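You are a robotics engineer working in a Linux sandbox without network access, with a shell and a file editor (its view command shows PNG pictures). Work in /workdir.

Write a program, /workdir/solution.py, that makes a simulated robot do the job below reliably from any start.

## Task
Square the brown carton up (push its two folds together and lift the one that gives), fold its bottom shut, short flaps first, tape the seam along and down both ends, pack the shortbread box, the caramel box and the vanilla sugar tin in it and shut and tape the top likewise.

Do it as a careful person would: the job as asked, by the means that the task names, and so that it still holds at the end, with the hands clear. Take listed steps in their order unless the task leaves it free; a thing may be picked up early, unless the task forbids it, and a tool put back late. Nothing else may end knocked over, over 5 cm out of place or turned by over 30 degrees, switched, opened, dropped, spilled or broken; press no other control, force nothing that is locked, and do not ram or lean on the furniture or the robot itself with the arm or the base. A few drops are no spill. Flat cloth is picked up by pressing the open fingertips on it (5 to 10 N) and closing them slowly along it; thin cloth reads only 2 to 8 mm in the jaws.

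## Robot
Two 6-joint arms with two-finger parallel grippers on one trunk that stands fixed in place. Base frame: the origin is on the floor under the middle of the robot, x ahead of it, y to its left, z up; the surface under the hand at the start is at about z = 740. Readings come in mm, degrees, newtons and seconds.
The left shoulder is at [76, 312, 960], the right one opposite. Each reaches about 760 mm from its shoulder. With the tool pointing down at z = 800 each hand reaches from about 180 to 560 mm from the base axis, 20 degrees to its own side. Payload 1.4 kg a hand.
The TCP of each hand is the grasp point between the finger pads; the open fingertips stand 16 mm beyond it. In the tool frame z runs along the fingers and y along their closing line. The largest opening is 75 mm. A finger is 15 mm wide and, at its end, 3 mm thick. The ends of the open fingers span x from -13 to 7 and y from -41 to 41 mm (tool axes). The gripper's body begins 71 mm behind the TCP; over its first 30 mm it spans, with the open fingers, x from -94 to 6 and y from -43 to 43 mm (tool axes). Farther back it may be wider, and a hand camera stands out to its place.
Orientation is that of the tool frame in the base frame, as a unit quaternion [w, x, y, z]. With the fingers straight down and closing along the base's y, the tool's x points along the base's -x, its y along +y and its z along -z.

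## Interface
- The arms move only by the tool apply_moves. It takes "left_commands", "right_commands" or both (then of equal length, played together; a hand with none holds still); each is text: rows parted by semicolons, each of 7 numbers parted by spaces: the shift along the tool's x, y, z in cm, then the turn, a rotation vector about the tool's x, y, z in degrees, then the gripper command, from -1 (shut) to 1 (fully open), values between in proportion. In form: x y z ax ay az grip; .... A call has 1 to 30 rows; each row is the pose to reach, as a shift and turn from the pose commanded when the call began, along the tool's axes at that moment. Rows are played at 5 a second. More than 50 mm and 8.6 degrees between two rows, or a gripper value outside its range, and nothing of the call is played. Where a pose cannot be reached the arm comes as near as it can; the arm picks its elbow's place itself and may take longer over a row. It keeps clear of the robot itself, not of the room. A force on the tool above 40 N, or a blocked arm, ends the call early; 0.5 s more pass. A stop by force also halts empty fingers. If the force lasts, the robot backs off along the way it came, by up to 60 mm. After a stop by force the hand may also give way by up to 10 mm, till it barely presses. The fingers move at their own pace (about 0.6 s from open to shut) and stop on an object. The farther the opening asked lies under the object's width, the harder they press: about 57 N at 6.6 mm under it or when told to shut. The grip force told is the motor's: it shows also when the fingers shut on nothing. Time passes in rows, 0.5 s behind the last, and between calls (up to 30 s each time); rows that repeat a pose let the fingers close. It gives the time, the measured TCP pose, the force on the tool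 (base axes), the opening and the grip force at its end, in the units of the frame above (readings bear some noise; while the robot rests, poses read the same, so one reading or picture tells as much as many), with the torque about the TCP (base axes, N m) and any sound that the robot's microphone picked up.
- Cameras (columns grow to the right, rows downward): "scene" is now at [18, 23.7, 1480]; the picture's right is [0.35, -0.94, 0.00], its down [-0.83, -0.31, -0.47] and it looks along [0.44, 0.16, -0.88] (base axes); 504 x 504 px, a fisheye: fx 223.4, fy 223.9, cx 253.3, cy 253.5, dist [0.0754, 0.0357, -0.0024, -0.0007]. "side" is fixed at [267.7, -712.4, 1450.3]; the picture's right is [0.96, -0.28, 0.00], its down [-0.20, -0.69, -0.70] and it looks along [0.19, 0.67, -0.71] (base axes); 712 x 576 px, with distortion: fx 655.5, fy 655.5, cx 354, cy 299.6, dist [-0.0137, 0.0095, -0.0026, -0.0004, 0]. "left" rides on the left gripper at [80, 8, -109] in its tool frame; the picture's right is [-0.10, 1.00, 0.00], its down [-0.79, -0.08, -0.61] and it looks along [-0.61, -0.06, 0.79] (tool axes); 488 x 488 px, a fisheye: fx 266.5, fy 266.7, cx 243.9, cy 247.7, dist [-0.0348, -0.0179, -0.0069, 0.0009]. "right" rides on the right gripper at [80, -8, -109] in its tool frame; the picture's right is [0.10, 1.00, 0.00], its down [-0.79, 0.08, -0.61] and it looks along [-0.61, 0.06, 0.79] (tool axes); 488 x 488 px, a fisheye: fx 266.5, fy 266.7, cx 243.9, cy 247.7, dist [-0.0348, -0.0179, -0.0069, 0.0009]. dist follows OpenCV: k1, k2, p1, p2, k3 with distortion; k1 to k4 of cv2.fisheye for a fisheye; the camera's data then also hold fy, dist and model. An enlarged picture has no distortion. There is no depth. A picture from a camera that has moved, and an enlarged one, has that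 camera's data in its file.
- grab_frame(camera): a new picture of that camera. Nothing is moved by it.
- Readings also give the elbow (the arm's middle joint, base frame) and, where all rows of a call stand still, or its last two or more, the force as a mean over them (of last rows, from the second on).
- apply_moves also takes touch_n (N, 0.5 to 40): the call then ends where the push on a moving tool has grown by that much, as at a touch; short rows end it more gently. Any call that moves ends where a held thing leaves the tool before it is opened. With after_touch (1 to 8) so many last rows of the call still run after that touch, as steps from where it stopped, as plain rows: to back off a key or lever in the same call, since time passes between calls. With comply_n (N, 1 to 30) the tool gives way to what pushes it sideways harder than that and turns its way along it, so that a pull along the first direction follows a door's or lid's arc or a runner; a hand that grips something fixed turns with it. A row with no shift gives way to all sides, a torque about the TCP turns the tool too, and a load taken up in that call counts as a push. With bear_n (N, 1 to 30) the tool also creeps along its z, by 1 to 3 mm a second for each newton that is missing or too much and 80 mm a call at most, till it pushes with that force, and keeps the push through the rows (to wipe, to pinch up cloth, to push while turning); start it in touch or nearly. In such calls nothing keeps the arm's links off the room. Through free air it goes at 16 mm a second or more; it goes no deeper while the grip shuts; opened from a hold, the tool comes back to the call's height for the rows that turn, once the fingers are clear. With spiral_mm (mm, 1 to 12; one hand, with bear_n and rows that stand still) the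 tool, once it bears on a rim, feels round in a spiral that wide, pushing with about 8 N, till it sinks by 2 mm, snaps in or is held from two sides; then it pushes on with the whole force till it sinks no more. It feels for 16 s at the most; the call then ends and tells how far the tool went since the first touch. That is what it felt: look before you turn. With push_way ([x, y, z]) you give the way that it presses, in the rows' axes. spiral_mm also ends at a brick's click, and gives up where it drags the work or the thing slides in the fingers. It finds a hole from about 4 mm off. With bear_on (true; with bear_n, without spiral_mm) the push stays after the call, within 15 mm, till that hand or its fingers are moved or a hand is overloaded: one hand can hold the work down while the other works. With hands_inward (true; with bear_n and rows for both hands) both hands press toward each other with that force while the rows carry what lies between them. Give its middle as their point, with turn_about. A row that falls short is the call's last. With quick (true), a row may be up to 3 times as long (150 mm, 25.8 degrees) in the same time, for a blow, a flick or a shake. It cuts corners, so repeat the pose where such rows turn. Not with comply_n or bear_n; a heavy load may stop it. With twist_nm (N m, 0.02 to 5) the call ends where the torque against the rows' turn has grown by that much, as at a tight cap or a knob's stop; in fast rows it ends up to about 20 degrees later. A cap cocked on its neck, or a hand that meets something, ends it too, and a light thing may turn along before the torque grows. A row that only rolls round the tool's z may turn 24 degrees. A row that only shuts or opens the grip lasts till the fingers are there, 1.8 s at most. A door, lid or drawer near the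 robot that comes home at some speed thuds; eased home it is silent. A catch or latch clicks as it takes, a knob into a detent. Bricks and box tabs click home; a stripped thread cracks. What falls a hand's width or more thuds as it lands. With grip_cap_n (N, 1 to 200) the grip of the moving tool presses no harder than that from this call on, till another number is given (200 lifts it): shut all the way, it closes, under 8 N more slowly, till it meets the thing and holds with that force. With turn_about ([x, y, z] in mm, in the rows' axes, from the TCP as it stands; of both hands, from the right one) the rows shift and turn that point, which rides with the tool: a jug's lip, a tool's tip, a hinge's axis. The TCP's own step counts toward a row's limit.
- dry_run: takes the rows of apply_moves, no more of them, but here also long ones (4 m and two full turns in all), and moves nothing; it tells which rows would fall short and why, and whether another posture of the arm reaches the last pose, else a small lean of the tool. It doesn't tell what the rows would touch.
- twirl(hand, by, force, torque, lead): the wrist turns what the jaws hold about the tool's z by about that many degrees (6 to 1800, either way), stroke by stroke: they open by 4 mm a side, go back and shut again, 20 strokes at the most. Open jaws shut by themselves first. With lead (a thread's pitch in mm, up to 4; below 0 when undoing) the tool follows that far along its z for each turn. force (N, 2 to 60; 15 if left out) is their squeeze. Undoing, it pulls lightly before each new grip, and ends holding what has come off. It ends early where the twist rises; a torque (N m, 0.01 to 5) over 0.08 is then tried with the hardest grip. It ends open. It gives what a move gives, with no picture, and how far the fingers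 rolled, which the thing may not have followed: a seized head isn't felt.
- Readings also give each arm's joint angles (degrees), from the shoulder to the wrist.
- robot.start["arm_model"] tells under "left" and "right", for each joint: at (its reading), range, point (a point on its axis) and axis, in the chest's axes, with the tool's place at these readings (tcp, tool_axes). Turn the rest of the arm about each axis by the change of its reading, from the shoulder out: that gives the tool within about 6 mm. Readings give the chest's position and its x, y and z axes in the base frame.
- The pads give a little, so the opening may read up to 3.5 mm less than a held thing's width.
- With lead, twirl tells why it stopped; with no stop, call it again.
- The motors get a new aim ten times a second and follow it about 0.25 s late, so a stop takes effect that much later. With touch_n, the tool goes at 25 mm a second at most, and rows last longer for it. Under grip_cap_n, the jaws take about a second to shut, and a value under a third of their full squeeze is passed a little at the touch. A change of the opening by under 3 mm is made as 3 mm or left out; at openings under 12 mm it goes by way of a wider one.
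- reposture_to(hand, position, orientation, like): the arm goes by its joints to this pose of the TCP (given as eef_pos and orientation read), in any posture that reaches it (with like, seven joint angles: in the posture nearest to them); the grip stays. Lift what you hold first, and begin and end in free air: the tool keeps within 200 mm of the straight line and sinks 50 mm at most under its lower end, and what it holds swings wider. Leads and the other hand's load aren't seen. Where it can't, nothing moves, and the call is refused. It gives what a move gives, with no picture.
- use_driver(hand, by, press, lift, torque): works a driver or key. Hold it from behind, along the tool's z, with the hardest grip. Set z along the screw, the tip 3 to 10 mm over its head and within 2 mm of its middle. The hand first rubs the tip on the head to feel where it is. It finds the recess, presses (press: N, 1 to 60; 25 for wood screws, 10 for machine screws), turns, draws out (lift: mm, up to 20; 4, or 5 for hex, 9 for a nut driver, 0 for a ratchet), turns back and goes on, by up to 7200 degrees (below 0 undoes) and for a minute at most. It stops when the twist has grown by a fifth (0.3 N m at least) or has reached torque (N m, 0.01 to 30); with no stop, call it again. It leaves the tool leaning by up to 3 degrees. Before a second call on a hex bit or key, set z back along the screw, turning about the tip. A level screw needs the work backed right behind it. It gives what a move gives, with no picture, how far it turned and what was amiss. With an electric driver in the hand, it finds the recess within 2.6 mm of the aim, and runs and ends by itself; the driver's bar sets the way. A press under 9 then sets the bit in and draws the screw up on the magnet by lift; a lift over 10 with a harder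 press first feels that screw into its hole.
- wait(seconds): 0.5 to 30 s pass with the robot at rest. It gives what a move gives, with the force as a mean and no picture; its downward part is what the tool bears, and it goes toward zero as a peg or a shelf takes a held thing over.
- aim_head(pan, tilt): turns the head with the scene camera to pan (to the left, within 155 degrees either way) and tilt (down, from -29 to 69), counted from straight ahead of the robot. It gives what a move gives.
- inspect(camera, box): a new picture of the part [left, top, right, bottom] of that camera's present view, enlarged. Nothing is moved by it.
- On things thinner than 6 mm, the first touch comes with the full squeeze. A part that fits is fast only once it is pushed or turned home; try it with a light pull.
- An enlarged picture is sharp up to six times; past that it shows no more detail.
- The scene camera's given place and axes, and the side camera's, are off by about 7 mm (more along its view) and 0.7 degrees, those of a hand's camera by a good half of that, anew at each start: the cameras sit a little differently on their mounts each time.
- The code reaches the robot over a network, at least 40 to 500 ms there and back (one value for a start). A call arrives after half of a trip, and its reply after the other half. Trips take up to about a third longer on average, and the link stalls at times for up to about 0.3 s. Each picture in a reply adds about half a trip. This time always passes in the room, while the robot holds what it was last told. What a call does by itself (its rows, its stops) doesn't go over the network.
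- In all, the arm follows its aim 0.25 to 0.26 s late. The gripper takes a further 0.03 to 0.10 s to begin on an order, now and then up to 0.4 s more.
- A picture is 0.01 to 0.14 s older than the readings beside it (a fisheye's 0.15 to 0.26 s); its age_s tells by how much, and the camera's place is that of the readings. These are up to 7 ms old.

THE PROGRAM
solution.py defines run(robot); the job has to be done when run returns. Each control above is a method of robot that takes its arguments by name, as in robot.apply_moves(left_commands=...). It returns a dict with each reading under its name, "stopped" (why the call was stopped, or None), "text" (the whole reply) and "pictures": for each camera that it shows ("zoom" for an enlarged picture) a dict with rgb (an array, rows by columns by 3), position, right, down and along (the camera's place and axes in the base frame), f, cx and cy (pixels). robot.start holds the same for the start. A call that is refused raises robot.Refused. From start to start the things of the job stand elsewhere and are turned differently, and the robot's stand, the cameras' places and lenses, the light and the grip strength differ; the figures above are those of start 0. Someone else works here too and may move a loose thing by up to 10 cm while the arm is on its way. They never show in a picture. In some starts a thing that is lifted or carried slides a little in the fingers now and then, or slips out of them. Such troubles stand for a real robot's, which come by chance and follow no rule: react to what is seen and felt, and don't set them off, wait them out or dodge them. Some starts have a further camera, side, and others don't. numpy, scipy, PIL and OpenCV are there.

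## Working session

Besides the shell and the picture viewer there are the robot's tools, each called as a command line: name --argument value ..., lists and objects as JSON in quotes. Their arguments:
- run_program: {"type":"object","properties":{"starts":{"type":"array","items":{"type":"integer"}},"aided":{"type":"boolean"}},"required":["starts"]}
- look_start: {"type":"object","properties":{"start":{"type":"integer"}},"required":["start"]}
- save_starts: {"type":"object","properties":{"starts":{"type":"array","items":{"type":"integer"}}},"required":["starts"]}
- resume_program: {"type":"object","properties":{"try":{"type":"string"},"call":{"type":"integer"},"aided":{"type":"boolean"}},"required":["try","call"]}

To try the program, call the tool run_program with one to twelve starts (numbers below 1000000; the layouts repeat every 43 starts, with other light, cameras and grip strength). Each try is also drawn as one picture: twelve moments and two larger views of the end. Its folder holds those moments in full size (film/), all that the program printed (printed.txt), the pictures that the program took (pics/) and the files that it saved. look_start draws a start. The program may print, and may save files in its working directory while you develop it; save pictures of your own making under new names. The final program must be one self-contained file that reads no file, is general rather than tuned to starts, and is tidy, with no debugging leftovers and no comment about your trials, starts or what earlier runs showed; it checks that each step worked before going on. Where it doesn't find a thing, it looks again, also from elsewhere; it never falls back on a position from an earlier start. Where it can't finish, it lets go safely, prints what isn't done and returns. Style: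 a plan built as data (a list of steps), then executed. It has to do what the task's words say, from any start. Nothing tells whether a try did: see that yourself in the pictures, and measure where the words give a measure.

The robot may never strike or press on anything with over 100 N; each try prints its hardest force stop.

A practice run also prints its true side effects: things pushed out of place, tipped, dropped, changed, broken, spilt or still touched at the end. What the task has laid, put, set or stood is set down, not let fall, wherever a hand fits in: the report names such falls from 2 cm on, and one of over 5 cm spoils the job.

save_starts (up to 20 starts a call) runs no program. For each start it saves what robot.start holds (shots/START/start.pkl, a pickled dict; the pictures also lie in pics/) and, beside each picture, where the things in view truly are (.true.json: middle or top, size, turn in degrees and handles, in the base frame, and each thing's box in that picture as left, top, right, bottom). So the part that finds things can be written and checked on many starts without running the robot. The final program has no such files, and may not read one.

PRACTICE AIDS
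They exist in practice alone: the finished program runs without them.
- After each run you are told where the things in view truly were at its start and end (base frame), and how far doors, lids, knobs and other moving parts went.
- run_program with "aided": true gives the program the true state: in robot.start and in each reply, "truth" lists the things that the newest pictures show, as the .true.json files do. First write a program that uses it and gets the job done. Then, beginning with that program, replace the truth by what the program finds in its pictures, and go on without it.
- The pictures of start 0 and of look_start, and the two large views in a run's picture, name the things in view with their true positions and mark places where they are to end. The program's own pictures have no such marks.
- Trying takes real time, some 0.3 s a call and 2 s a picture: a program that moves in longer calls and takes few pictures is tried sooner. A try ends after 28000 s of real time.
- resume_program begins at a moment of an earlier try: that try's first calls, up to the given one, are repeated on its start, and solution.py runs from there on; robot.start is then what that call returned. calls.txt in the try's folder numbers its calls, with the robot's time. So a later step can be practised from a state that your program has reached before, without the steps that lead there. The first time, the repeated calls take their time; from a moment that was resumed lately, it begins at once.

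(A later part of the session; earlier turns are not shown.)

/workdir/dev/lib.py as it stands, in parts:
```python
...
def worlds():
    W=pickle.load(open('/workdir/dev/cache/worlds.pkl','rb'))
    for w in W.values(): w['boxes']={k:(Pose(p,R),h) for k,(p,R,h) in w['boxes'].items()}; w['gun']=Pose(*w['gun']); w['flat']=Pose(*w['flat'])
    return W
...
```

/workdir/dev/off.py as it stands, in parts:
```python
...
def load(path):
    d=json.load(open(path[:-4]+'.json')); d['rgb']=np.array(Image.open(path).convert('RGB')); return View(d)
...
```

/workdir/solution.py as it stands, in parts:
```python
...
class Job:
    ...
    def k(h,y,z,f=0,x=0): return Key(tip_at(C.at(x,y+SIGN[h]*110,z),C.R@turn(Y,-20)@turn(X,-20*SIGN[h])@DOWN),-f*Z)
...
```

```bash
cd /workdir/dev; cat see.py things.py bench.py e.py lib.py off.py
```

```text
# ---------------------------------------------------------------- fitting shapes to pictures

def outline(corner, u, v, pitch=6.0):
    """Points along a rectangle's rim, each with its direction."""
    return np.vstack([line(corner, corner + u, pitch), line(corner + v, corner + u + v, pitch),
                      line(corner, corner + v, pitch), line(corner + u, corner + u + v, pitch)])


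def line(a, b, pitch=6.0):
    a, b = vec(*a), vec(*b)
    n = max(2, int(np.linalg.norm(b - a) / pitch))
    return np.hstack([a + (np.arange(n)[:, None] + 0.5) / n * (b - a), np.tile(unit(b - a), (n, 1))])


def ring(centre, radius, pitch=5.0):
    t = np.arange(0, 2 * math.pi, pitch / radius)
    spokes = np.column_stack([np.cos(t), np.sin(t), 0 * t])
    return np.hstack([vec(*centre) + radius * spokes, np.cross(Z, spokes)])


def block(half, centre=(0, 0, 0)):
    """The six faces of a box, each as a corner and two sides."""
    sides = np.diag(2.0 * vec(*half))
    low = vec(*centre) - half
    return [(low + far * sides[i], sides[i - 1], sides[i - 2]) for i in range(3) for far in (0, 1)]


def unhidden(points, eye, panels):
    """Which points an eye sees past opaque rectangles."""
    seen = np.ones(len(points), bool)
    for corner, u, v in panels:
        normal = unit(np.cross(u, v))
        own, far = (points - corner) @ normal, (eye - corner) @ normal
        hit = points + (eye - points) * (own / (own - far + 1e-9))[:, None] - corner
        a, b = hit @ u / (u @ u), hit @ v / (v @ v)
        seen &= ~((own * far < 0) & (np.abs(own) > 0.5) & (a > 0) & (a < 1) & (b > 0) & (b < 1))
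    return seen


class Shape:
    """Edges to look for and the panels that may hide them, in the thing's own frame."""

    def __init__(self, panels=(), wire=None):
        self.panels = list(panels)
        wire = np.vstack([outline(*panel) for panel in self.panels]) if wire is None else wire
        self.wire = wire[np.unique(np.round(wire[:, :3] / 2), axis=0, return_index=True)[1]]

    def seen_from(self, eye):
        return self.wire[unhidden(self.wire[:, :3], eye, self.panels)]


def placed(panels, frame):
    return [(frame.at(corner), frame.R @ u, frame.R @ v) for corner, u, v in panels]


class Edges:
    """How clearly a picture shows an edge of each direction at each pixel, from 0 to 1."""

    BINS = 16

    def __init__(self, view):
        self.view = view
        r, g, b = cv2.split(np.log(view.rgb.astype(np.float32) + 10))
        layers = [cv2.GaussianBlur((r + g + b) / 3, (0, 0), 0.9)]
        layers += [cv2.GaussianBlur(c, (0, 0), 1.2) for c in (1.5 * (r - g), 0.8 * (g - b))]
        du, dv = (np.stack([cv2.Sobel(c, cv2.CV_32F, *d) for c in layers]) for d in ((1, 0), (0, 1)))
        along = [np.linalg.norm(du * math.cos(t) + dv * math.sin(t), axis=0)
                 for t in np.arange(self.BINS) * math.pi / self.BINS]
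        grain = np.median(along[0])
        self.sharp = []
        for k in range(self.BINS):
            edge = np.maximum(along[k - self.BINS // 2] - along[k] - 0.5 * grain, 0)
            edge = np.maximum(edge - 0.7 * cv2.GaussianBlur(edge, (0, 0), 3), 0)
            self.sharp.append(edge / (edge + 2.5 * grain))
        self.maps = {0: np.array(self.sharp)}

    def spread(self, pixels):
        if pixels not in self.maps:
            disc = cv2.getStructuringElement(cv2.MORPH_ELLIPSE, (2 * pixels + 1,) * 2)
            self.maps[pixels] = np.array([cv2.GaussianBlur(cv2.dilate(cv2.blur(m, (2, 2)), disc), (0, 0), pixels / 2)
                                          for m in self.sharp])
        return self.maps[pixels]

    def at(self, points, directions, slack=0.0):
        """The mean strength of the edges at those points that can be seen, or within a slack of them."""
        view = self.view
        uv = view.project(points)
        d = view.project(points + directions) - uv
        bins = np.round(np.arctan2(d[..., 1], d[..., 0]) * self.BINS / math.pi) % self.BINS
        pixels = int(round(slack * view.f[0] / np.linalg.norm(points.reshape(-1, 3).mean(0) - view.pose.p)))
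        strength = ndimage.map_coordinates(self.spread(pixels), [bins, uv[..., 1], uv[..., 0]], order=int(pixels < 2))
        clear = ndimage.map_coordinates(view.clear, [uv[..., 1], uv[..., 0]], order=0)
        return np.sum(strength * clear, -1) / np.maximum(np.sum(clear, -1), 0.4 * clear.shape[-1] + 1e-9)

    def score(self, wire, frames, slack=0.0):
        """The same for a wire that is put at each row of x, y, z and yaw."""
        scores = []
        for part in np.array_split(frames, 1 + len(frames) * len(wire) // 300000):
            R = Rotation.from_rotvec(np.radians(part[:, 3:]) * Z).as_matrix().transpose(0, 2, 1)
            scores.append(self.at(wire[:, :3] @ R + part[:, None, :3], wire[:, 3:] @ R, slack))
        return np.concatenate(scores)


def lattice(shift, shift_step, swing, swing_step):
    steps = [np.arange(-int(span / step + 0.5), int(span / step + 0.5) + 1) * step
             for span, step in ((shift, shift_step), (shift, shift_step), (0, 1), (swing, swing_step))]
    return np.stack(np.meshgrid(*steps), -1).reshape(-1, 4)


def fit(edges, shape, guess, shift, swing, step=6.0):
    """The level pose near a guess at which a shape's edges match a picture best, and how well."""
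    def wire_at(row):
        return shape.seen_from(flat_pose(*row).local(edges.view.pose.p))

    per_mm = math.degrees(1 / np.percentile(np.linalg.norm(shape.wire[:, :2], axis=1), 80))
    rows = vec(*guess.p, guess.yaw) + lattice(shift, step, swing, step * per_mm)
    wire = wire_at(vec(*guess.p, guess.yaw))
    scores = edges.score(wire[::1 + len(wire) // 90], rows, 0.6 * step)
    results = []
    while len(results) < 6 and scores.max() > 0:
        row = rows[scores.argmax()]
        scores[np.max(np.abs(rows - row) / (1, 1, 1, per_mm), axis=1) < 2.1 * step] = 0
        for fine in (step / 2, step / 4, 0.6):
            near = row + lattice(2 * fine, fine, 2 * fine * per_mm, fine * per_mm)
            found = edges.score(wire_at(row), near, 0.6 * fine * (fine > 2))
            row = near[found.argmax()]
        results.append((found.max(), flat_pose(*row)))
    return max(results, key=lambda result: result[0], default=(0.0, guess))


# ---------------------------------------------------------------- the things

BOARD_TOP = TABLE + 9.0
GOODS = {"shortbread box": (vec(130, 55, 40), (220, 25, 0.2)),
         "caramel box": (vec(100, 50, 35), (46, 10, 0.48)),
         "vanilla sugar tin": (vec(85, 55, 38), (148, 45, 0.15))}
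RED = (342, 28, 0.36)
GOODS_BOARD, GUN_BOARD = vec(165, 300, 9), vec(350, 190, 9)
LEAFLET_WIDTH, LEAFLET_HEIGHT = 424.0, 305.0
FLAT_CARTON = Shape(wire=np.vstack(
    [line((x, a, 10), (x, b, 10)) for x in (-126, 126) for a, b in ((-185, 35), (39, 186))]
    + [line((-126, y, 5), (126, y, 5)) for y in (-185, 186)]
    + [line((x, y, 10), (x + 75, y, 10), 4) for x in (-126, 51) for y in (35, 39)]))
GUN_LEVEL = BOARD_TOP + 29.0
GUN_HUB, GUN_ROLLER = vec(43, 8, 24), vec(143, -52, 0)
GUN = Shape(wire=np.vstack([ring(GUN_HUB, 37.5), ring(GUN_HUB, 54), ring(GUN_ROLLER + 27 * Z, 11, 2),
                            line((-145, -29, 12), (-20, -29, 12)), line((-145, -5, -12), (-20, -5, -12))]))


def coloured(rgb, colour):
    """Which pixels have a colour, given as its hue, the hue's tolerance and the least saturation."""
    hue, saturation, value = cv2.split(cv2.cvtColor(rgb.astype(np.float32) / 255, cv2.COLOR_RGB2HSV))
    return (np.abs(wrap(hue - colour[0])) < colour[1]) & (saturation > colour[2]) & (value > 0.12)


def spot(view, colour, z):
    """The middle, taken at a height, of the patch of a colour that stands out most."""
    points = level_grid((200, 750), (-780, 520), z, 3.0)
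    mask = coloured(view.sample(points), colour).astype(np.float32)
    patches = cv2.GaussianBlur(mask, (0, 0), 3)
    peak = (cv2.GaussianBlur(mask, (0, 0), 6) - 1.5 * cv2.GaussianBlur(mask, (0, 0), 25)).argmax()
    labels = ndimage.label(patches >= min(0.35, patches.flat[peak]))[0]
    return points[labels == labels.flat[peak]].mean(0)


def table_edge(view):
    """How near to the robot the table's top is seen to reach."""
    points = level_grid((160, 350), (-500, 300), TABLE, 2.0)
    shade = ndimage.gaussian_filter(np.log(view.sample(points)[..., 0] + 10.0), (1, 6))
    rise = np.percentile(shade[6:] - shade[:-6], 30, axis=1)
    return points[np.nonzero(rise > min(0.12, 0.6 * rise.max()))[0].max(), 0, 0] + 2.0


def find_leaflet(edges):
    def sheet(lean):
        return Shape([(vec(0, -LEAFLET_WIDTH / 2, 0), LEAFLET_WIDTH * Y, turn(Y, lean) @ Z * LEAFLET_HEIGHT)])

    return max((fit(edges, sheet(lean), flat_pose(650, -150, TABLE + 2, 0), 200, 25, 12) + (lean,)
                for lean in range(24, 42, 3)), key=lambda result: result[0])


# ---------------------------------------------------------------- the bench

SURVEY_POSTURES = ((-4, 16, 107, 75, 40, -28), (-12, 5, 135, 25, 36, 48), (17, -26, 146, -3, 41, 58),
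                   (20, -17, 149, 7, 90, 78), (54, 22, 107, 48, 144, 19), (45, 38, 75, 65, 113, -9),
                   (54, 51, 49, 62, 95, 40), (56, -26, 98, 78, 99, 16), (31, -1, 123, 19, 129, -31),
                   (67, 11, 118, 48, 114, -94))


class Bench:
    """What is known of the table and the things on it, and the looks that keep it up to date."""

    def __init__(self, rig):
        self.rig, self.boxes = rig, rig.boxes
        self.edge = None

    def aside(self, *hands, wide=False):
        """Takes hands out of the head's view."""
        for hand in hands:
            s = SIGN[hand]
            self.rig.travel(hand, Pose((200, 560 * s, 1000), turn(Z, 60 * s) @ DOWN) if wide
                            else Pose((290, 390 * s, 1000), DOWN))

    def calibrate(self):
        rig = self.rig
        rig.adopt(rig.bias, Pose())
        self.boxes.update(low=(Pose((450, 0, 780)), vec(300, 700, 40)), high=(Pose((720, 0, 890)), vec(220, 700, 150)))
        rig.set_jaws(75, *HANDS)
        self.aside(*HANDS, wide=True)
        rig.call("aim_head", pan=0, tilt=58)
        rig.look()
        views = [rig.look(vec(450, y, TABLE), radius) for y, radius in ((-120, 340), (270, 350), (-480, 385))]
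        shots = []
        for hand in HANDS:
            for q in SURVEY_POSTURES:
                rig.travel(hand, rig.bias[hand].true(tool_at(hand, q)))
                view = rig.snapshot(hand)
                shots.append((hand, rig.read(hand), view))
            self.aside(hand, wide=True)
        rig.adopt(*calibrate(views, shots))

    def survey(self):
        """Finds the table's edge, the leaflet, and the goods and the gun with their boards."""
        self.aside(*HANDS, wide=True)
        view = self.rig.look()
        self.edge = table_edge(view)
        score, foot, lean = find_leaflet(Edges(view))
        if score < 0.5:
            raise Trouble("the leaflet was not found")
        sheet = vec(22, LEAFLET_WIDTH / 2, LEAFLET_HEIGHT / 2)
        self.boxes["leaflet"] = (foot * Pose(R=turn(Y, lean))).along(20, 0, sheet[2]), sheet
        middle = [self.find_goods(name, view) for name in GOODS][1]
        for name, size, load in (("goods board", GOODS_BOARD, middle), ("gun board", GUN_BOARD, self.find_gun(view))):
            guess = flat_pose(*load.p[:2], TABLE + size[2] / 2, load.yaw)
            self.boxes[name] = self.find(name, [Shape(block(size / 2)[-1:])], guess, 30, 12, 0.4)[0], size / 2
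        for name in ("low", "high"):
            self.boxes.pop(name, None)

    def find(self, name, shapes, guess, shift, swing, needed):
        """The pose of the best of some shapes, and its number; it is sought farther afield if need be."""
        size = np.linalg.norm(shapes[0].wire[:, :3], axis=1).max()
        for attempt in range(3):
            if attempt:
                self.aside(*HANDS, wide=True)
                shift, swing = max(shift, 125), max(swing, 35)
            view = self.rig.look(guess.p, size + 0.6 * shift) if attempt < 2 else self.look_over(guess.p)
            edges = Edges(view)
            fits = [fit(edges, shape, guess, shift, swing, 5 + shift / 45) for shape in shapes]
            best = int(np.argmax([score for score, _ in fits]))
            if fits[best][0] > needed:
                return fits[best][1], best
        raise Trouble("the %s was not found" % name)

    def look_over(self, point):
        """A picture of a place by the camera of the nearer hand."""
        hand = "left" if point[1] > 0 else "right"
        out = unit((point - arm_base(hand)) * (1, 1, 0))
        reach = min(380.0, (point - arm_base(hand)) @ out)
        self.rig.travel(hand, Pose(arm_base(hand) + reach * out + 70 * Z, aim(out - Z, out + Z)))
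        view = self.rig.glance(hand)
        self.aside(hand, wide=True)
        return view

    def find_goods(self, name, view=None):
        size, colour = GOODS[name]
        guess = spot(view or self.rig.look(), colour, BOARD_TOP + 0.7 * size[2])
        pose = self.find(name, [Shape(block(size / 2))], flat_pose(*guess[:2], BOARD_TOP + size[2] / 2, 0), 12, 90, 0.3)[0]
        self.boxes[name] = pose, size / 2
        return pose

    def find_gun(self, view=None, guess=None):
        if guess is None:
            guess, shift = flat_pose(*spot(view or self.rig.look(), RED, 795)[:2], GUN_LEVEL, 0), 120
        else:
            shift = 20
        pose = self.find("tape gun", [GUN], guess, shift, 10 + shift / 4, 0.45)[0]
        self.boxes["gun"] = pose, vec(155, 62, 29)
        return pose
def run(robot):
    job=boot(robot); rig,b=job.rig,job.bench
    b.calibrate(); b.survey(); print(b.edge,{k:fm([*p.p[:2],p.yaw]) for k,(p,h) in b.boxes.items()})
    ck(job,'seen')
    C=b.find('carton',[FLAT_CARTON],flat_pose(410,-150,740,-5),140,35,.35)[0]; FRAME[0]=C; state('flat')
    rig.set_jaws(0,*HANDS)
    def k(h,y,z,f=0,x=0): return Key(tip_at(C.at(x,y+SIGN[h]*110,z),C.R@turn(Y,-20)@turn(X,-20*SIGN[h])@DOWN),-f*Z)
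    for h in HANDS: rig.travel(h,k(h,0,60).pose)
    rig.move({h:[k(h,0,15),k(h,0,8,5)] for h in HANDS},step=8); show(rig,'on',st=True)
    rig.move({h:[k(h,15,8,5)] for h in HANDS},step=5); show(rig,'drag',st=True)
    rig.move({h:[k(h,15,8,5,30)] for h in HANDS},step=5); show(rig,'drag',st=True)
    rig.move({h:[k(h,15,60,0,30)] for h in HANDS},step=10); show(rig,'up',st=True)
from off import *
import time
DEBUG={}
for f in ['rig.py']+open('/workdir/dev/parts.txt').read().split(): exec(compile(open('/workdir/dev/'+f).read(),f,'exec'))
def calibrated(s):
    D=data(s); x,p,R=pickle.load(open('/workdir/dev/cache/cal%d.pkl'%s,'rb')); fix=Pose(p,R); D['bias']={'left':Bias('left',x[:20]),'right':Bias('right',x[20:40])}
    def V(d): v=View(d); v.pose=fix*v.pose; return v
    D['scene']=V(D['scene']); D['survey']=[V(v) for v in D['survey']]; D['close']={k:V(v) for k,v in D['close'].items()}
    H=[]
    for h,d,p,R in D['hands']: v=View(d); v.pose=D['bias'][h].camera(Pose(p,R),v.pose); H.append((h,v))
    D['hands']=H; return D
def gunT(D):
    g=D['truth']['red tape gun']; c=vec(*g['centre']); h=vec(*g['handles'][0])-c
    return flat_pose(*c, math.degrees(math.atan2(-h[1],-h[0]))-10.4)
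def cartonT(D):
    c=D['truth']['carton']; return flat_pose(c['centre'][0], c['centre'][1], 740, wrap(c['yaw'] + 90, 180))
def draw(v,shape,P,im=None,c=(0,255,0)):
    im=im or Image.fromarray(v.rgb); d=ImageDraw.Draw(im)
    for u in v.project(P.at(shape.seen_from(P.local(v.pose.p))[:,:3])): d.point(tuple(u+.5),fill=c)
    return im
def worlds():
    W=pickle.load(open('/workdir/dev/cache/worlds.pkl','rb'))
    for w in W.values(): w['boxes']={k:(Pose(p,R),h) for k,(p,R,h) in w['boxes'].items()}; w['gun']=Pose(*w['gun']); w['flat']=Pose(*w['flat'])
    return W
def planner(w):
    class B: pass
    b=B(); b.boxes=dict(w['boxes']); b.boxes['gun']=(w['gun'],vec(155,62,29)); b.edge=w['edge']; return Planner(b)
import json,glob,os,sys
from base import *
from PIL import Image, ImageDraw
np.set_printoptions(precision=1,suppress=True,linewidth=200)
def rundir(n): return glob.glob('/workdir/runs/%03d_*'%n)[0]
def load(path):
    d=json.load(open(path[:-4]+'.json')); d['rgb']=np.array(Image.open(path).convert('RGB')); return View(d)
def pic(n,k,cam='*'): return load(glob.glob(rundir(n)+'/pics/%03d_%s.png'%(k,cam))[0])
def rect(v,frame,xs,ys,scale=2,grid=20):
    """rectify on frame's xy plane; image right=+x, down=+y"""
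    gx,gy=np.meshgrid(np.arange(xs[0],xs[1],1/scale),np.arange(ys[0],ys[1],1/scale))
    im=Image.fromarray(v.sample(frame.at(np.stack([gx,gy,0*gx],-1))))
    d=ImageDraw.Draw(im,'RGBA')
    if grid:
        for x in range(int(math.ceil(xs[0]/grid))*grid,int(xs[1]),grid):
            d.line([((x-xs[0])*scale,0),((x-xs[0])*scale,im.height)],fill=(0,255,255,160 if x==0 else 60)); d.text(((x-xs[0])*scale+2,0),str(x),fill=(255,255,0))
        for y in range(int(math.ceil(ys[0]/grid))*grid,int(ys[1]),grid):
            d.line([(0,(y-ys[0])*scale),(im.width,(y-ys[0])*scale)],fill=(0,255,255,160 if y==0 else 60)); d.text((0,(y-ys[0])*scale+1),str(y),fill=(255,255,0))
    return im
def sheet(ims,cols=3,out='/tmp/a.png'):
    ims=[Image.fromarray(i) if isinstance(i,np.ndarray) else i for i in ims]
    w=max(i.width for i in ims); h=max(i.height for i in ims)
    W=Image.new('RGB',(w*min(cols,len(ims)),h*((len(ims)+cols-1)//cols)))
    for k,i in enumerate(ims): W.paste(i,(w*(k%cols),h*(k//cols)))
    W.save(out)
import pickle
STARTS=[0,1,2,4,5,6,7,9,13,14,16]
def data(s): return pickle.load(open('/workdir/runs/054_start%d/cal.pkl'%s,'rb'))
```

```bash
cd /workdir/dev; cat calib.py; cat sheet.py pr.sh; ls ../runs | tail -60 | tr '\n' ' '; ls ../shots | tr '\n' ' '; cat ../shots/2/pics/*scene*.true.json | python3 -c "
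import json,sys
d=json.load(sys.stdin)
for t in (d if isinstance(d,list) else d.get('things',d)): print(json.dumps(t)[:260])"
```

```text
# ---------------------------------------------------------------- calibration

MAP_PITCH, MAP_LEVEL = 1.5, TABLE + 4.0
FINGER_ENDS = np.array([(4.6, -39.0, TIP), (4.6, 39.0, TIP)])


def weight_torques(q):
    """What the arm's own weight asks of the three pitch joints (N m)."""
    upper, fore, hand = q[1], q[1] + q[2] - 90, q[1] + q[2] + q[3] - 90
    wrist = cos(hand) * (1.0 + 0.9 * sin(q[4]))
    elbow = wrist + 5.2 * cos(fore) + 1.3 * sin(fore)
    return vec(0, elbow + 8.5 * sin(upper), elbow, wrist, 0, 0)


class Bias:
    """How an arm and its camera truly lie, compared with what the motors tell.

    The values, in units of their spread, are the joints' offsets, their sag, the mount's tilt,
    the error left at the pose where the readings were zeroed, and the camera's shift and turn.
    """

    USUAL = np.r_[0, -0.6, 1.6, 0, 0, 0, 0.075, -0.18, 0.5, 0.3, -0.6, 1.5, 0, -1, np.zeros(6)]
    SPREAD = np.r_[0.6, 0.7, 0.6, 2.2, 1.6, 2.4, 0.03, 0.08, 0.2, 0.25, 0.4, 2, 2, 2, 2.5, 2.5, 5, 0.35, 0.35, 0.35]

    def __init__(self, hand, values=np.zeros(20)):
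        self.hand, self.values = hand, values
        self.offsets, sag, tilt, rest, shift, swing = np.split(self.USUAL + self.SPREAD * values, (6, 9, 11, 14, 17))
        self.sag = np.r_[0, sag, 0, 0]
        self.mount = Pose(shift, from_rotvec(swing))
        self.base = Pose(R=from_rotvec((SIGN[hand] * tilt[0], tilt[1], 0)))
        zeroed = Pose((400, SIGN[hand] * 325, 800), DOWN)
        self.base = self.base.moved(zeroed.p + rest - self.true(zeroed).p)

    def error(self, q):
        return self.offsets + self.sag * weight_torques(q)

    def true(self, read):
        q = joints_for(self.hand, read)
        return read if q is None else self.base * tool_at(self.hand, q + self.error(q))

    def read(self, true):
        q = joints_for(self.hand, self.base.inv() * true)
        if q is None:
            return true
        return tool_at(self.hand, np.clip(q - self.error(q - self.error(q)), *JOINT_RANGE.T))

    def camera(self, read, told):
        return self.true(read) * read.inv() * told * self.mount


def texture(rgb):
    grey = np.log(rgb.astype(np.float32).mean(2) + 8)
    return cv2.GaussianBlur(grey, (0, 0), 1.0) - cv2.GaussianBlur(grey, (0, 0), 8)


def past_the_hand(view, points):
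    """Which points a hand camera sees beside its own gripper."""
    uv = view.project(points) - view.c
    hidden = (uv[..., 1] > 1.2 * np.maximum(np.abs(uv[..., 0]) - 95, 0) - 45) & (np.abs(uv[..., 0]) < 175)
    return view.shows(points) & ~hidden & (np.linalg.norm(uv, axis=-1) < 255)


def finger_ends(views, tool):
    """Where the open fingertips stand in a hand's pictures."""
    warmth = np.percentile([(v.rgb[..., 0] - v.rgb[..., 2].astype(float)) / (v.rgb.sum(2) + 30.0) for v in views],
                           60, axis=0)
    ends = []
    for u, v in np.round(views[0].project(tool.at(FINGER_ENDS))).astype(int):
        patch = cv2.resize(cv2.GaussianBlur(warmth[v - 35:v + 45, u - 35:u + 35], (0, 0), 0.6), None, fx=4, fy=4)
        labels = ndimage.label(patch < np.percentile(patch, (5, 70)).mean())[0]
        rows, columns = np.nonzero(labels == 1 + np.bincount(labels[-1], minlength=2)[1:].argmax())
        end = vec(columns[rows < rows.min() + 8].mean(), rows.min())
        ends.append((end + 0.5) / 4 - 0.5 + (u - 35, v - 35))
    return np.array(ends)


class TableMap:
    """The table's texture as the head sees it, with marks that the hand cameras can find again."""

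    def __init__(self, views):
        self.points = level_grid((200, 800), (-750, 600), MAP_LEVEL, MAP_PITCH)
        self.image = np.zeros(self.points.shape[:2], np.float32)
        seen = np.zeros(self.image.shape, np.uint8)
        for view in views[::-1]:
            shown = ndimage.binary_erosion(view.shows(self.points), iterations=4)
            self.image[shown] = texture(view.sample(self.points))[shown]
            seen[shown] = 1
        mask = cv2.erode(seen, np.ones((25, 25)))
        corners = cv2.goodFeaturesToTrack(self.image, 600, 0.003, 9, mask=mask, blockSize=9)
        self.cells = corners[:, 0, ::-1].astype(int)
        self.marks = self.points[tuple(self.cells.T)]

    def find(self, view, reach, half):
        """Rows of mark number, pixel and the 2 x 2 weights that the mark's texture earns."""
        image, free = texture(view.sample(self.points)), past_the_hand(view, self.points)
        found = []
        for number, (i, j) in enumerate(self.cells):
            own, wide = (np.s_[i - n:i + n + 1, j - n:j + n + 1] for n in (half, half + reach))
            if image[wide].shape != (2 * (half + reach) + 1,) * 2 or not free[own].all():
                continue
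            score = cv2.matchTemplate(image[wide], self.image[own], cv2.TM_CCOEFF_NORMED)
            a, b = np.unravel_index(score.argmax(), score.shape)
            if score[a, b] < 0.7 or min(a, b) == 0 or max(a, b) == 2 * reach:
                continue
            s = score[a - 1:a + 2, b - 1:b + 2].astype(float)
            cross = (s[0, 2] + s[2, 0] - s[0, 0] - s[2, 2]) / 4
            bend = np.array([[-np.diff(s[:, 1], 2)[0], cross], [cross, -np.diff(s[1], 2)[0]]])
            values, axes = np.linalg.eigh(bend)
            if values[0] > 0.003:
                shift = vec(a, b) - reach + np.linalg.solve(bend, vec(s[2, 1] - s[0, 1], s[1, 2] - s[1, 0]) / 2)
                pixel = view.project(self.marks[number] + MAP_PITCH * vec(*shift, 0))
                found.append([number, *pixel, *(np.sqrt(values / values[1])[:, None] * axes.T).ravel()])
        return np.array(found).reshape(-1, 7)


def calibrate(head_views, shots):
    """Each arm's Bias and the head camera's error, such that all pictures agree on the table.

    A shot is a hand, its pose as read, and its picture.
    """
    table, eye = TableMap(head_views), head_views[0].pose.p
    told = [view.pose for _, _, view in shots]
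    ends = {}
    for hand in HANDS:
        own = [shot for shot in shots if shot[0] == hand]
        ends[hand] = own[0][2], own[0][1].inv() * own[0][2].pose, finger_ends([s[2] for s in own], own[0][1])

    def unpack(x):
        left, right, shift, swing = np.split(x, (20, 40, 43))
        fix = Pose(eye + shift * (4, 4, 7), from_rotvec(0.5 * swing)) * Pose(-eye)
        return {"left": Bias("left", left), "right": Bias("right", right)}, fix

    def place(x):
        biases, fix = unpack(x)
        for (hand, read, view), pose in zip(shots, told):
            view.pose = biases[hand].camera(read, pose)
        return biases, fix

    def misfit(x, heights):
        biases, fix = place(x)
        rays = fix.at(table.marks) - fix.at(eye)
        marks = fix.at(eye) + rays * ((heights - fix.at(eye)[2]) / rays[:, 2])[:, None]
        gaps = []
        for (_, _, view), rows in zip(shots, found):
            points = marks[rows[:, 0].astype(int)]
            gap = (view.on_level(rows[:, 1:3], points[:, 2:]) - points)[:, :2]
            noise = 0.6 + 0.003 * np.sum((points - view.pose.p) ** 2, 1) / (view.pose.p[2] - TABLE)
            gaps.append(np.einsum("nij,nj->ni", rows[:, 3:].reshape(-1, 2, 2), gap) / noise[:, None])
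        for hand, (view, mount, pixels) in ends.items():
            view.pose = mount * biases[hand].mount
            gaps.append((view.project(FINGER_ENDS) - pixels) / 0.4)
        return np.vstack(gaps)

    x, heights = np.zeros(46), np.full(len(table.marks), MAP_LEVEL)
    for reach, half, scales in ((30, 13, (20, 10, 6, 4, 3, 2)), (20, 10, (6, 4, 3, 2, 1.5, 1, 1, 1))):
        place(x)
        found = [table.find(view, reach, half) for _, _, view in shots]
        number = np.r_[np.concatenate(found)[:, 0].astype(int), np.zeros(4, int)]
        for scale in scales:
            gaps = misfit(x, heights)
            weights = 1 / (1 + np.sum(gaps ** 2, 1) / scale ** 2)
            weights[-4:] = 1
            by_x = np.stack([misfit(x + nudge, heights) - gaps for nudge in np.eye(len(x)) * 0.01], -1) / 0.01
            by_height = misfit(x, heights + 1) - gaps
            level = np.where((heights > TABLE + 5) & (scale < 2), TABLE + 9.5, TABLE if scale < 2 else MAP_LEVEL)
            pull = 1 / ((2 + scale) ** 2 + (heights - level) ** 2)
            link, own, slope = np.zeros((len(heights), len(x))), pull.copy(), pull * (heights - level)
            np.add.at(link, number, np.einsum("n,ni,nij->nj", weights, by_height, by_x))
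            np.add.at(own, number, weights * np.sum(by_height ** 2, 1))
            np.add.at(slope, number, weights * np.sum(by_height * gaps, 1))
            normal = np.eye(len(x)) + np.einsum("n,nij,nik->jk", weights, by_x, by_x) - link.T @ (link / own[:, None])
            step = -np.linalg.solve(normal, x + np.einsum("n,nij,ni->j", weights, by_x, gaps) - link.T @ (slope / own))
            x, heights = x + step, heights - (slope + link @ step) / own
    agreed = np.linalg.norm(misfit(x, heights), axis=1) < 1.5
    counts = [part.sum() for part in np.split(agreed, np.cumsum([len(rows) for rows in found]))]
    for hand in HANDS:
        if sum(n >= 15 for n, shot in zip(counts, shots) if shot[0] == hand) < 4:
            raise Trouble("the %s hand's camera does not recognise the table" % hand)
    if 'DEBUG' in globals(): DEBUG.update(counts=counts,heights=heights,number=number,agreed=agreed,x=x,table=table,gaps=misfit(x,heights))
    return unpack(x)
#!/usr/bin/env python3
"""sheet.py [run|last] [first] [count] [cols] [width] : contact sheet of a run's pictures -> /tmp/a.png ; prints printed.txt with -p"""
import sys,glob,os
from PIL import Image, ImageDraw
a=sys.argv[1:]
run=sorted(glob.glob('/workdir/runs/*'),key=lambda p:int(os.path.basename(p).split('_')[0]))[-1] if not a or a[0]=='last' else glob.glob('/workdir/runs/%03d_*'%int(a[0]))[0]
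files=[f for f in sorted(glob.glob(run+'/pics/*.png')) if not os.path.basename(f).startswith('000_')]
files=[f for f in files if not os.environ.get('Z') or 'zoom' in f]
sel=a[1] if len(a)>1 else ':'
if ':' in sel:
    lo,hi=sel.split(':'); files=files[int(lo) if lo else None:int(hi) if hi else None]
else:
    files=[f for n in sel.split(',') for f in files if int(os.path.basename(f).split('_')[0])==int(n)]
cols=int(a[2]) if len(a)>2 else 3
w=int(a[3]) if len(a)>3 else 520
ims=[Image.open(f).convert('RGB') for f in files]
h=max(int(w*i.height/i.width) for i in ims)
W=Image.new('RGB',(w*min(cols,len(ims)),h*((len(ims)+cols-1)//cols)))
for k,(f,i) in enumerate(zip(files,ims)):
    i=i.resize((w,int(w*i.height/i.width)),Image.LANCZOS); ImageDraw.Draw(i).text((3,3),os.path.basename(f),fill=(255,255,0))
    W.paste(i,(w*(k%cols),h*(k//cols)))
W.save('/tmp/a.png'); print(run,len(ims),W.size)
#!/bin/bash
d=$(ls -d /workdir/runs/* | sort -t/ -k4 -n | tail -1)
[ -n "$1" ] && d=$(ls -d /workdir/runs/$(printf %03d $1)_*)
echo $d; cat $d/printed.txt
009_start0 010_start0 011_start0 012_start0 013_start0 014_start0 015_start0 016_start0 017_start14 018_start14 019_start14 020_start14 021_start14 022_start14 023_start14 024_start14 025_start14 026_start14 027_start14 028_start14 029_start14 030_start14 031_start14 032_start14 033_start14 034_start14 035_start14 036_start14 037_start14 038_start14 039_start14 040_start14 041_start14 042_start14 043_start14 044_start14 045_start14 046_start14 047_start14 048_start14 049_start14 050_start14 051_start14 052_start8 053_start10 053_start14 053_start3 054_start0 054_start1 054_start13 054_start14 054_start16 054_start19 054_start2 054_start4 054_start5 054_start6 054_start7 054_start9 055_start2 0 1 10 11 12 13 14 15 16 17 18 19 2 3 4 5 6 7 8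 9 {"name": "brown carton", "centre": [352.0, -149.0, 742.0], "size": [220.0, 101.0, 4.0], "yaw": -92.0, "tilt": 0, "foot_top_z": [740.0, 743.0]}
{"name": "shortbread box", "centre": [535.0, 68.0, 769.0], "size": [130.0, 55.0, 40.0], "yaw": 85.0, "tilt": 0, "foot_top_z": [749.0, 789.0], "box": [272, 183, 309, 211]}
{"name": "brown carton inside", "top": [307.0, -147.0, 818.0], "size": [208.0, 138.0], "yaw": -92.0}
{"name": "caramel box", "centre": [430.0, 73.0, 766.0], "size": [100.0, 50.0, 35.0], "yaw": 90.0, "tilt": 0, "foot_top_z": [749.0, 784.0], "box": [266, 206, 296, 230]}
{"name": "vanilla sugar tin", "centre": [325.0, 89.0, 768.0], "size": [85.0, 55.0, 38.0], "yaw": 94.0, "tilt": 0, "foot_top_z": [749.0, 787.0], "box": [254, 229, 281, 252]}
{"name": "brown carton left bottom flap", "centre": [268.0, -110.0, 748.0], "handles": [[238.0, -133.0, 749.0]], "moves": "turns", "axis": [-0.04, -1.0, 0.03], "pivot": [307.0, -112.0, 748.0], "now": 0.0, "shut_open": [90.0, 0.0], "box": [294, 258, 338, 294]}
{"name": "brown carton front bottom flap", "centre": [263.0, -145.0, 742.0], "handles": [[235.0, -108.0, 742.0]], "moves": "turns", "axis": [0.04, 1.0, 0.0], "pivot": [301.0, -147.0, 742.0], "now": 0.0, "shut_open": [90.0, 0.0], "box": [292, 267, 350, 303]}
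{"name": "brown carton left wall", "centre": [353.0, -114.0, 748.0], "moves": "turns", "axis": [-1.0, 0.04, 0.0], "pivot": [350.0, -189.0, 749.0], "now": 2.0, "shut_open": [90.0, 0.0], "box": [300, 236, 344, 273]}
{"name": "brown carton back bottom flap", "centre": [257.0, -295.0, 751.0], "handles": [[225.0, -329.0, 751.0]], "moves": "turns", "axis": [-0.04, -1.0, 0.0], "pivot": [295.0, -297.0, 751.0], "now": 0.0, "shut_open": [90.0, 0.0], "box": [332, 274, 392, 318]}
{"name": "brown carton back wall", "centre": [345.0, -299.0, 751.0], "moves": "turns", "axis": [-1.0, 0.04, 0.0], "pivot": [341.0, -409.0, 749.0], "now": 178.0, "shut_open": [90.0, 0.0], "box": [337, 249, 397, 298]}
{"name": "brown carton left top flap", "centre": [438.0, -117.0, 748.0], "handles": [[468.0, -119.0, 748.0]], "moves": "turns", "axis": [0.04, 1.0, -0.03], "pivot": [400.0, -116.0, 748.0], "now": 0.0, "shut_open": [90.0, 0.0], "box": [308, 220, 348, 250]}
{"name": "brown carton front top flap", "centre": [441.0, -153.0, 742.0], "handles": [[470.0, -154.0, 742.0]], "moves": "turns", "axis": [-0.04, -1.0, 0.0], "pivot": [402.0, -151.0, 742.0], "now": 0.0, "shut_open": [90.0, 0.0]}
{"name": "brown carton back top flap", "centre": [434.0, -302.0, 751.0], "handles": [[464.0, -304.0, 751.0]], "moves": "turns", "axis": [0.04, 1.0, 0.0], "pivot": [396.0, -301.0, 751.0], "now": 0.0, "shut_open": [90.0, 0.0], "box": [346, 234, 398, 270]}
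{"name": "sweets board", "centre": [430.0, 73.0, 744.0], "size": [165.0, 300.0, 9.0], "yaw": 90.0, "tilt": 0, "foot_top_z": [740.0, 749.0], "box": [245, 185, 311, 264]}
{"name": "red tape gun", "centre": [343.0, -512.0, 778.0], "size": [307.0, 125.0, 58.0], "yaw": 4.0, "tilt": 0, "foot_top_z": [749.0, 807.0], "handles": [[251.0, -536.0, 778.0]], "box": [401, 251, 438, 326]}
```

View /workdir/start0/pics/000_side.png

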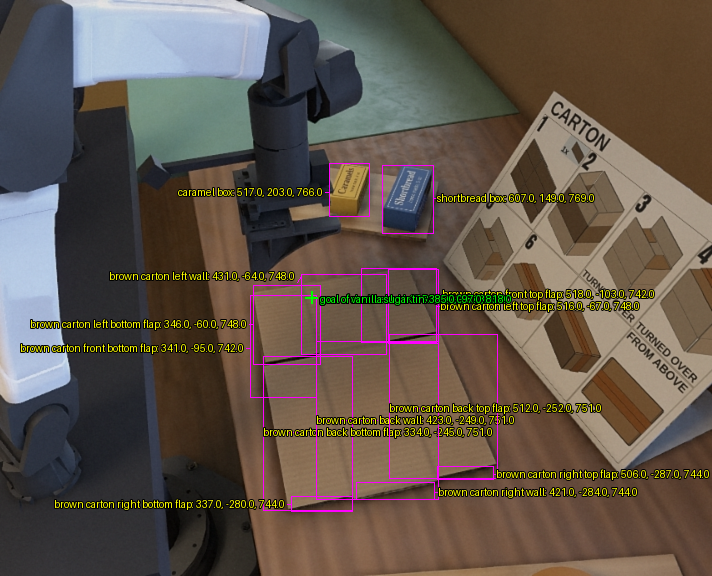

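```bash
cd /workdir/dev; python3 -c "
from lib import *
for s,w in worlds().items():
    print(s,'edge',round(w['edge']),'flat',w['flat'].p[:2].round(),round(w['flat'].yaw),'gun',w['gun'].p[:2].round(),round(w['gun'].yaw), {k[:9]:(*p.p[:2].round().astype(int).tolist(),round(p.yaw)) for k,(p,h) in w['boxes'].items() if k in('leaflet','goods board','gun board')})
"; cat mkworld.py lay.py; for n in 031 034 051; do echo == $n; awk '/^def run/{f=1} f' ../runs/${n}_start14/solution.py | head -70; done
```

```text
0 edge 252 flat [430. -99.] -2 gun [ 486. -567.] -7 {'leaflet': (746, -186, 9), 'goods boa': (517, 203, 62), 'gun board': (497, -571, -12)}
1 edge 254 flat [507.  -4.] -9 gun [ 448. -440.] 8 {'leaflet': (774, -40, 14), 'goods boa': (457, 287, 95), 'gun board': (459, -441, 3)}
2 edge 190 flat [ 352. -149.] -2 gun [ 343. -512.] 4 {'leaflet': (702, -214, -3), 'goods boa': (430, 73, 90), 'gun board': (355, -514, -1)}
4 edge 302 flat [ 493. -157.] 11 gun [ 518. -620.] 17 {'leaflet': (820, -163, 4), 'goods boa': (513, 122, 66), 'gun board': (529, -619, 12)}
5 edge 302 flat [456.  -8.] 5 gun [ 506. -475.] 7 {'leaflet': (805, -52, 19), 'goods boa': (474, 309, -170), 'gun board': (517, -477, 1)}
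6 edge 296 flat [ 470. -106.] 8 gun [ 517. -555.] 4 {'leaflet': (782, -98, -6), 'goods boa': (398, 199, 1), 'gun board': (528, -558, -1)}
7 edge 254 flat [426.  -4.] -6 gun [ 538. -469.] -1 {'leaflet': (802, -15, -7), 'goods boa': (493, 304, -132), 'gun board': (549, -473, -7)}
9 edge 192 flat [ 302. -102.] 13 gun [ 414. -553.] -7 {'leaflet': (605, -193, 5), 'goods boa': (429, 205, 128), 'gun board': (425, -557, -12)}
13 edge 300 flat [ 491. -152.] 6 gun [ 502. -517.] 9 {'leaflet': (845, -286, -3), 'goods boa': (535, 159, 121), 'gun board': (514, -519, 3)}
14 edge 202 flat [395.  -8.] -12 gun [ 395. -393.] 1 {'leaflet': (729, -73, 2), 'goods boa': (483, 309, 123), 'gun board': (407, -396, -4)}
16 edge 300 flat [ 498. -105.] 0 gun [ 512. -533.] 5 {'leaflet': (821, -200, -1), 'goods boa': (627, 190, 131), 'gun board': (523, -535, 0)}
from lib import *
from multiprocessing import Pool
def one(s):
    D=calibrated(s); v=D['scene']; T=D['truth']; sc,L,lean=find_leaflet(Edges(v))
    B={}
    B['leaflet']=(L*Pose(R=turn(Y,lean))*Pose((20,0,LEAFLET_HEIGHT/2)),vec(22,LEAFLET_WIDTH/2,LEAFLET_HEIGHT/2))
    for n in GOODS: B[n]=(flat_pose(*T[n]['centre'],T[n]['yaw']),GOODS[n][0]/2)
    c=T['caramel box']; B['goods board']=(flat_pose(*c['centre'][:2],744.5,c['yaw']),GOODS_BOARD/2)
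    c=T['tape board']; B['gun board']=(flat_pose(*c['centre'][:2],744.5,c['yaw']+90),GUN_BOARD/2)
    return s,dict(edge=table_edge(v),boxes={k:(p.p,p.R,h) for k,(p,h) in B.items()},gun=(gunT(D).p,gunT(D).R),flat=(cartonT(D).p,cartonT(D).R))
if __name__=='__main__': pickle.dump(dict(Pool(2).map(one,STARTS)),open('cache/worlds.pkl','wb'))
import json,glob,sys
from base import *
def truths(s):
    T={}
    for f in glob.glob('/workdir/shots/%d/pics/*.true.json'%s):
        d=json.load(open(f))
        for t in (d if isinstance(d,list) else d.get('things',d)): T[t['name']]=t
    return T
def cframe(T):
    if 'brown carton' in T:
        c=T['brown carton']; return flat_pose(*c['centre'][:2],740,wrap(c['yaw']+90,180))
    for n,dy in (('brown carton left wall',35),('brown carton back wall',-150),('brown carton right wall',-185)):
        if n in T:
            c=T[n]; yaw=math.degrees(math.atan2(-c['axis'][1],-c['axis'][0])); F=flat_pose(*c['centre'][:2],740,yaw); return F.along(0,-dy,0)
if __name__=='__main__':
  for s in range(20):
    T=truths(s); C=cframe(T)
    if C is None: print(s,list(T)); continue
    def corners(t):
        F=flat_pose(*t['centre'],t['yaw']); return C.local(F.at([[a*t['size'][0]/2,b*t['size'][1]/2,0] for a in(-1,1) for b in(-1,1)]))
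    o='%d c(%.0f %.0f) y%.0f'%(s,*C.p[:2],C.yaw)
    for n in('sweets board','tape board','red tape gun'):
        if n in T: k=corners(T[n]); o+=' | %s x%.0f..%.0f y%.0f..%.0f'%(n[:5],k[:,0].min(),k[:,0].max(),k[:,1].min(),k[:,1].max())
    k=[corners(T[n])[:,1].min() for n in('shortbread box','caramel box','vanilla sugar tin') if n in T]
    print(o,'goods y>%.0f'%min(k))
== 031
def run(robot):
    rig,W=boot(robot)
    rig.look('scene'); K=ktruth(rig); FRAME[0]=Pose()
    c,s=math.cos(math.radians(35)),math.sin(math.radians(35))
    H=Pose((0,76,-103),aim((-s,0,c),(c,0,s)))
    rig.grip(50,'left',rows=1)
    rig.go('right',[rig.sent['right'].moved(60*Z)])
    rig.boxes['carton']=(K,vec(112,79,127)); rig.travel('right',Pose((300,-320,1000),DOWN))
    A=(K*H).turned(K.R[:,0],15)
    rig.travel('left',A.moved(-60*K.R[:,2]))
    rig.go('left',A,step=12)
    def at(phi,clear,yaw=-6,end=(350,-20)):
        s,c=math.sin(math.radians(phi)),math.cos(math.radians(phi))
        p=K.p[:2]+(vec(*end)-K.p[:2])*max(0,phi-20)/70+K.R[:2,2]*25*(90-phi)/70
        return Pose((*p,740+125.5*s+77*c+clear),turn(Z,yaw*max(0,phi-20)/70)@turn(K.R[:,0],phi)@K.R)
    rig.grip(0,'left',rows=4)
    rig.go('left',[at(*a)*H for a in ((20,0),(45,5),(70,10),(90,10),(90,-3))],step=12,swing=5); P=at(90,0)
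    rig.grip(30,'left'); rig.go('left',(P*H).along(0,0,-60),step=15); rig.look('scene'); kerr(rig,P,'stood')
    S=struth(rig); rig.boxes['carton']=(ktruth(rig),vec(112,79,127)); print(S)
    rig.grip(0,'left','right',rows=1)
    ck(rig,'stood',dict(S=S))
    def sf(h,a,l,r=58,f=0):
        n=S.R[:,0]*SIGN[h]; R=turn(np.cross(Z,n),l)@aim(-Z,n)
        P=poke(S,(SIGN[h],0),108,a,r,R)
        return pressing(h,P,-f*(n*math.cos(math.radians(a))+Z*math.sin(math.radians(a))))
    for h in HANDS: rig.travel(h,sf(h,-25,55))
    for a,l,f in ((0,55,0),(20,55,2),(45,50,3),(70,45,3),(90,45,3),(110,35,3),(130,22,3)):
        rig.move(left=sf('left',a,l,f=f),right=sf('right',a,l,f=f),step=8); show(rig,str(a),st=True)
    zoom(rig,'scene',S.p,400)
    for way in ((110,35),(90,45)),((60,45),(30,50),(-10,55)):
        rig.move(**{h:[sf(h,*w) for w in way] for h in HANDS},step=10); show(rig,'back',st=True)
    rig.call('wait',seconds=10); rig.look('scene'); state(rig,'10s')
    ck(rig,'shorts',dict(S=S))
== 034
def run(robot):
    rig,W=boot(robot); S=W['S']; rig.boxes['carton']=(S.moved(-50*Z),vec(112,79,127))
    rig.look('scene')
    for h in ('left','right'):
        rig.travel(h,back(S,h,0,5,25,up=22))
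        for a,l,f in ((3,5,1),(20,10,5),(45,18,6),(68,20,6),(90,20,6.5)):
            rig.go(h,back(S,h,a,l,25,f),step=6); show(rig,str(a),[h],st=True)
        rig.go(h,[back(S,h,60,20,25),back(S,h,30,10,25,up=15),back(S,h,0,5,25,up=22)],step=12); state(rig,'back')
        rig.travel(h,Pose((300,SIGN[h]*260,1000),DOWN)); rig.look('scene')
    ck(rig,'half',dict(S=S))
    S=struth(rig); print(S)
    def RS(h,l=35):
        n=S.R[:,0]*SIGN[h]; return turn(Y,-10)@turn(np.cross(Z,n),l)@aim(-Z,n)
    def sf(h,a,f=0,r=55,out=0,l=35): return arc(h,S,(SIGN[h],0),110,a,r,RS(h,l),f,out=out)
    for h in HANDS: rig.travel(h,sf(h,10,r=90))
    rig.move(**{h:[sf(h,35,r=50)] for h in HANDS},step=12)
    for a,f,l in ((65,2.5,35),(90,5,35),(110,5.5,30),(125,5.5,25),(135,6,25),(140,7,25)):
        rig.move(**{h:sf(h,a,f,50,l=l) for h in HANDS},step=7); show(rig,str(a),st=True)
    rig.move(**{h:[sf(h,110,0,50,l=30),sf(h,80,0,50),sf(h,0,0,70,out=25)] for h in HANDS},step=12); state(rig,'back')
    ck(rig,'shorts',dict(S=S))
    zoom(rig,'scene',S.p,400)
== 051
def run(robot):
    rig,W=boot(robot); rig.look('scene'); S=struth(rig); rig.boxes['carton']=(S.moved(-50*Z),vec(112,79,127))
    def RS(h,l=35):
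        n=S.R[:,0]*SIGN[h]; return turn(Y,-10)@turn(np.cross(Z,n),l)@aim(-Z,n)
    def sf(h,a,f=0,r=55,out=0,l=35): return arc(h,S,(SIGN[h],0),110,a,r,RS(h,l),f,out=out)
    K=('lb','rb')
    for h in HANDS: rig.travel(h,sf(h,10,r=90))
    rig.move(**{h:[sf(h,35,r=50)] for h in HANDS},step=12)
    for wait in (0,0,20,30):
        rig.move(**{h:[sf(h,a,f,50,l=l) for a,f,l in ((65,2.5,35),(90,5,35),(110,5.5,30),(122,5.5,27))] for h in HANDS},step=7); state(rig,'bent',keys=K)
        if wait: rig.call('wait',seconds=wait); rig.look('scene'); state(rig,'held',keys=K)
        rig.move(**{h:[sf(h,100,0,50,l=30),sf(h,70,0,50),sf(h,40,0,50)] for h in HANDS},step=12); state(rig,'back',keys=K)
    rig.move(**{h:[sf(h,0,0,70,out=25)] for h in HANDS},step=12)
    rig.travel('right',Pose((300,-300,1000),DOWN)); rig.look('scene'); S=struth(rig); state(rig)
    ck(rig,'seventy',dict(S=S))
    h='left'
    rig.travel(h,nearflap(S,h,0,5,up=22))
    for a,l,f in ((3,5,1),(20,10,7),(45,18,8),(68,20,8),(90,20,10)):
        rig.go(h,nearflap(S,h,a,l,f),step=6); show(rig,str(a),[h],st=True)
        if a==45 and truth(rig)['front bottom flap']['now']<12: break
```

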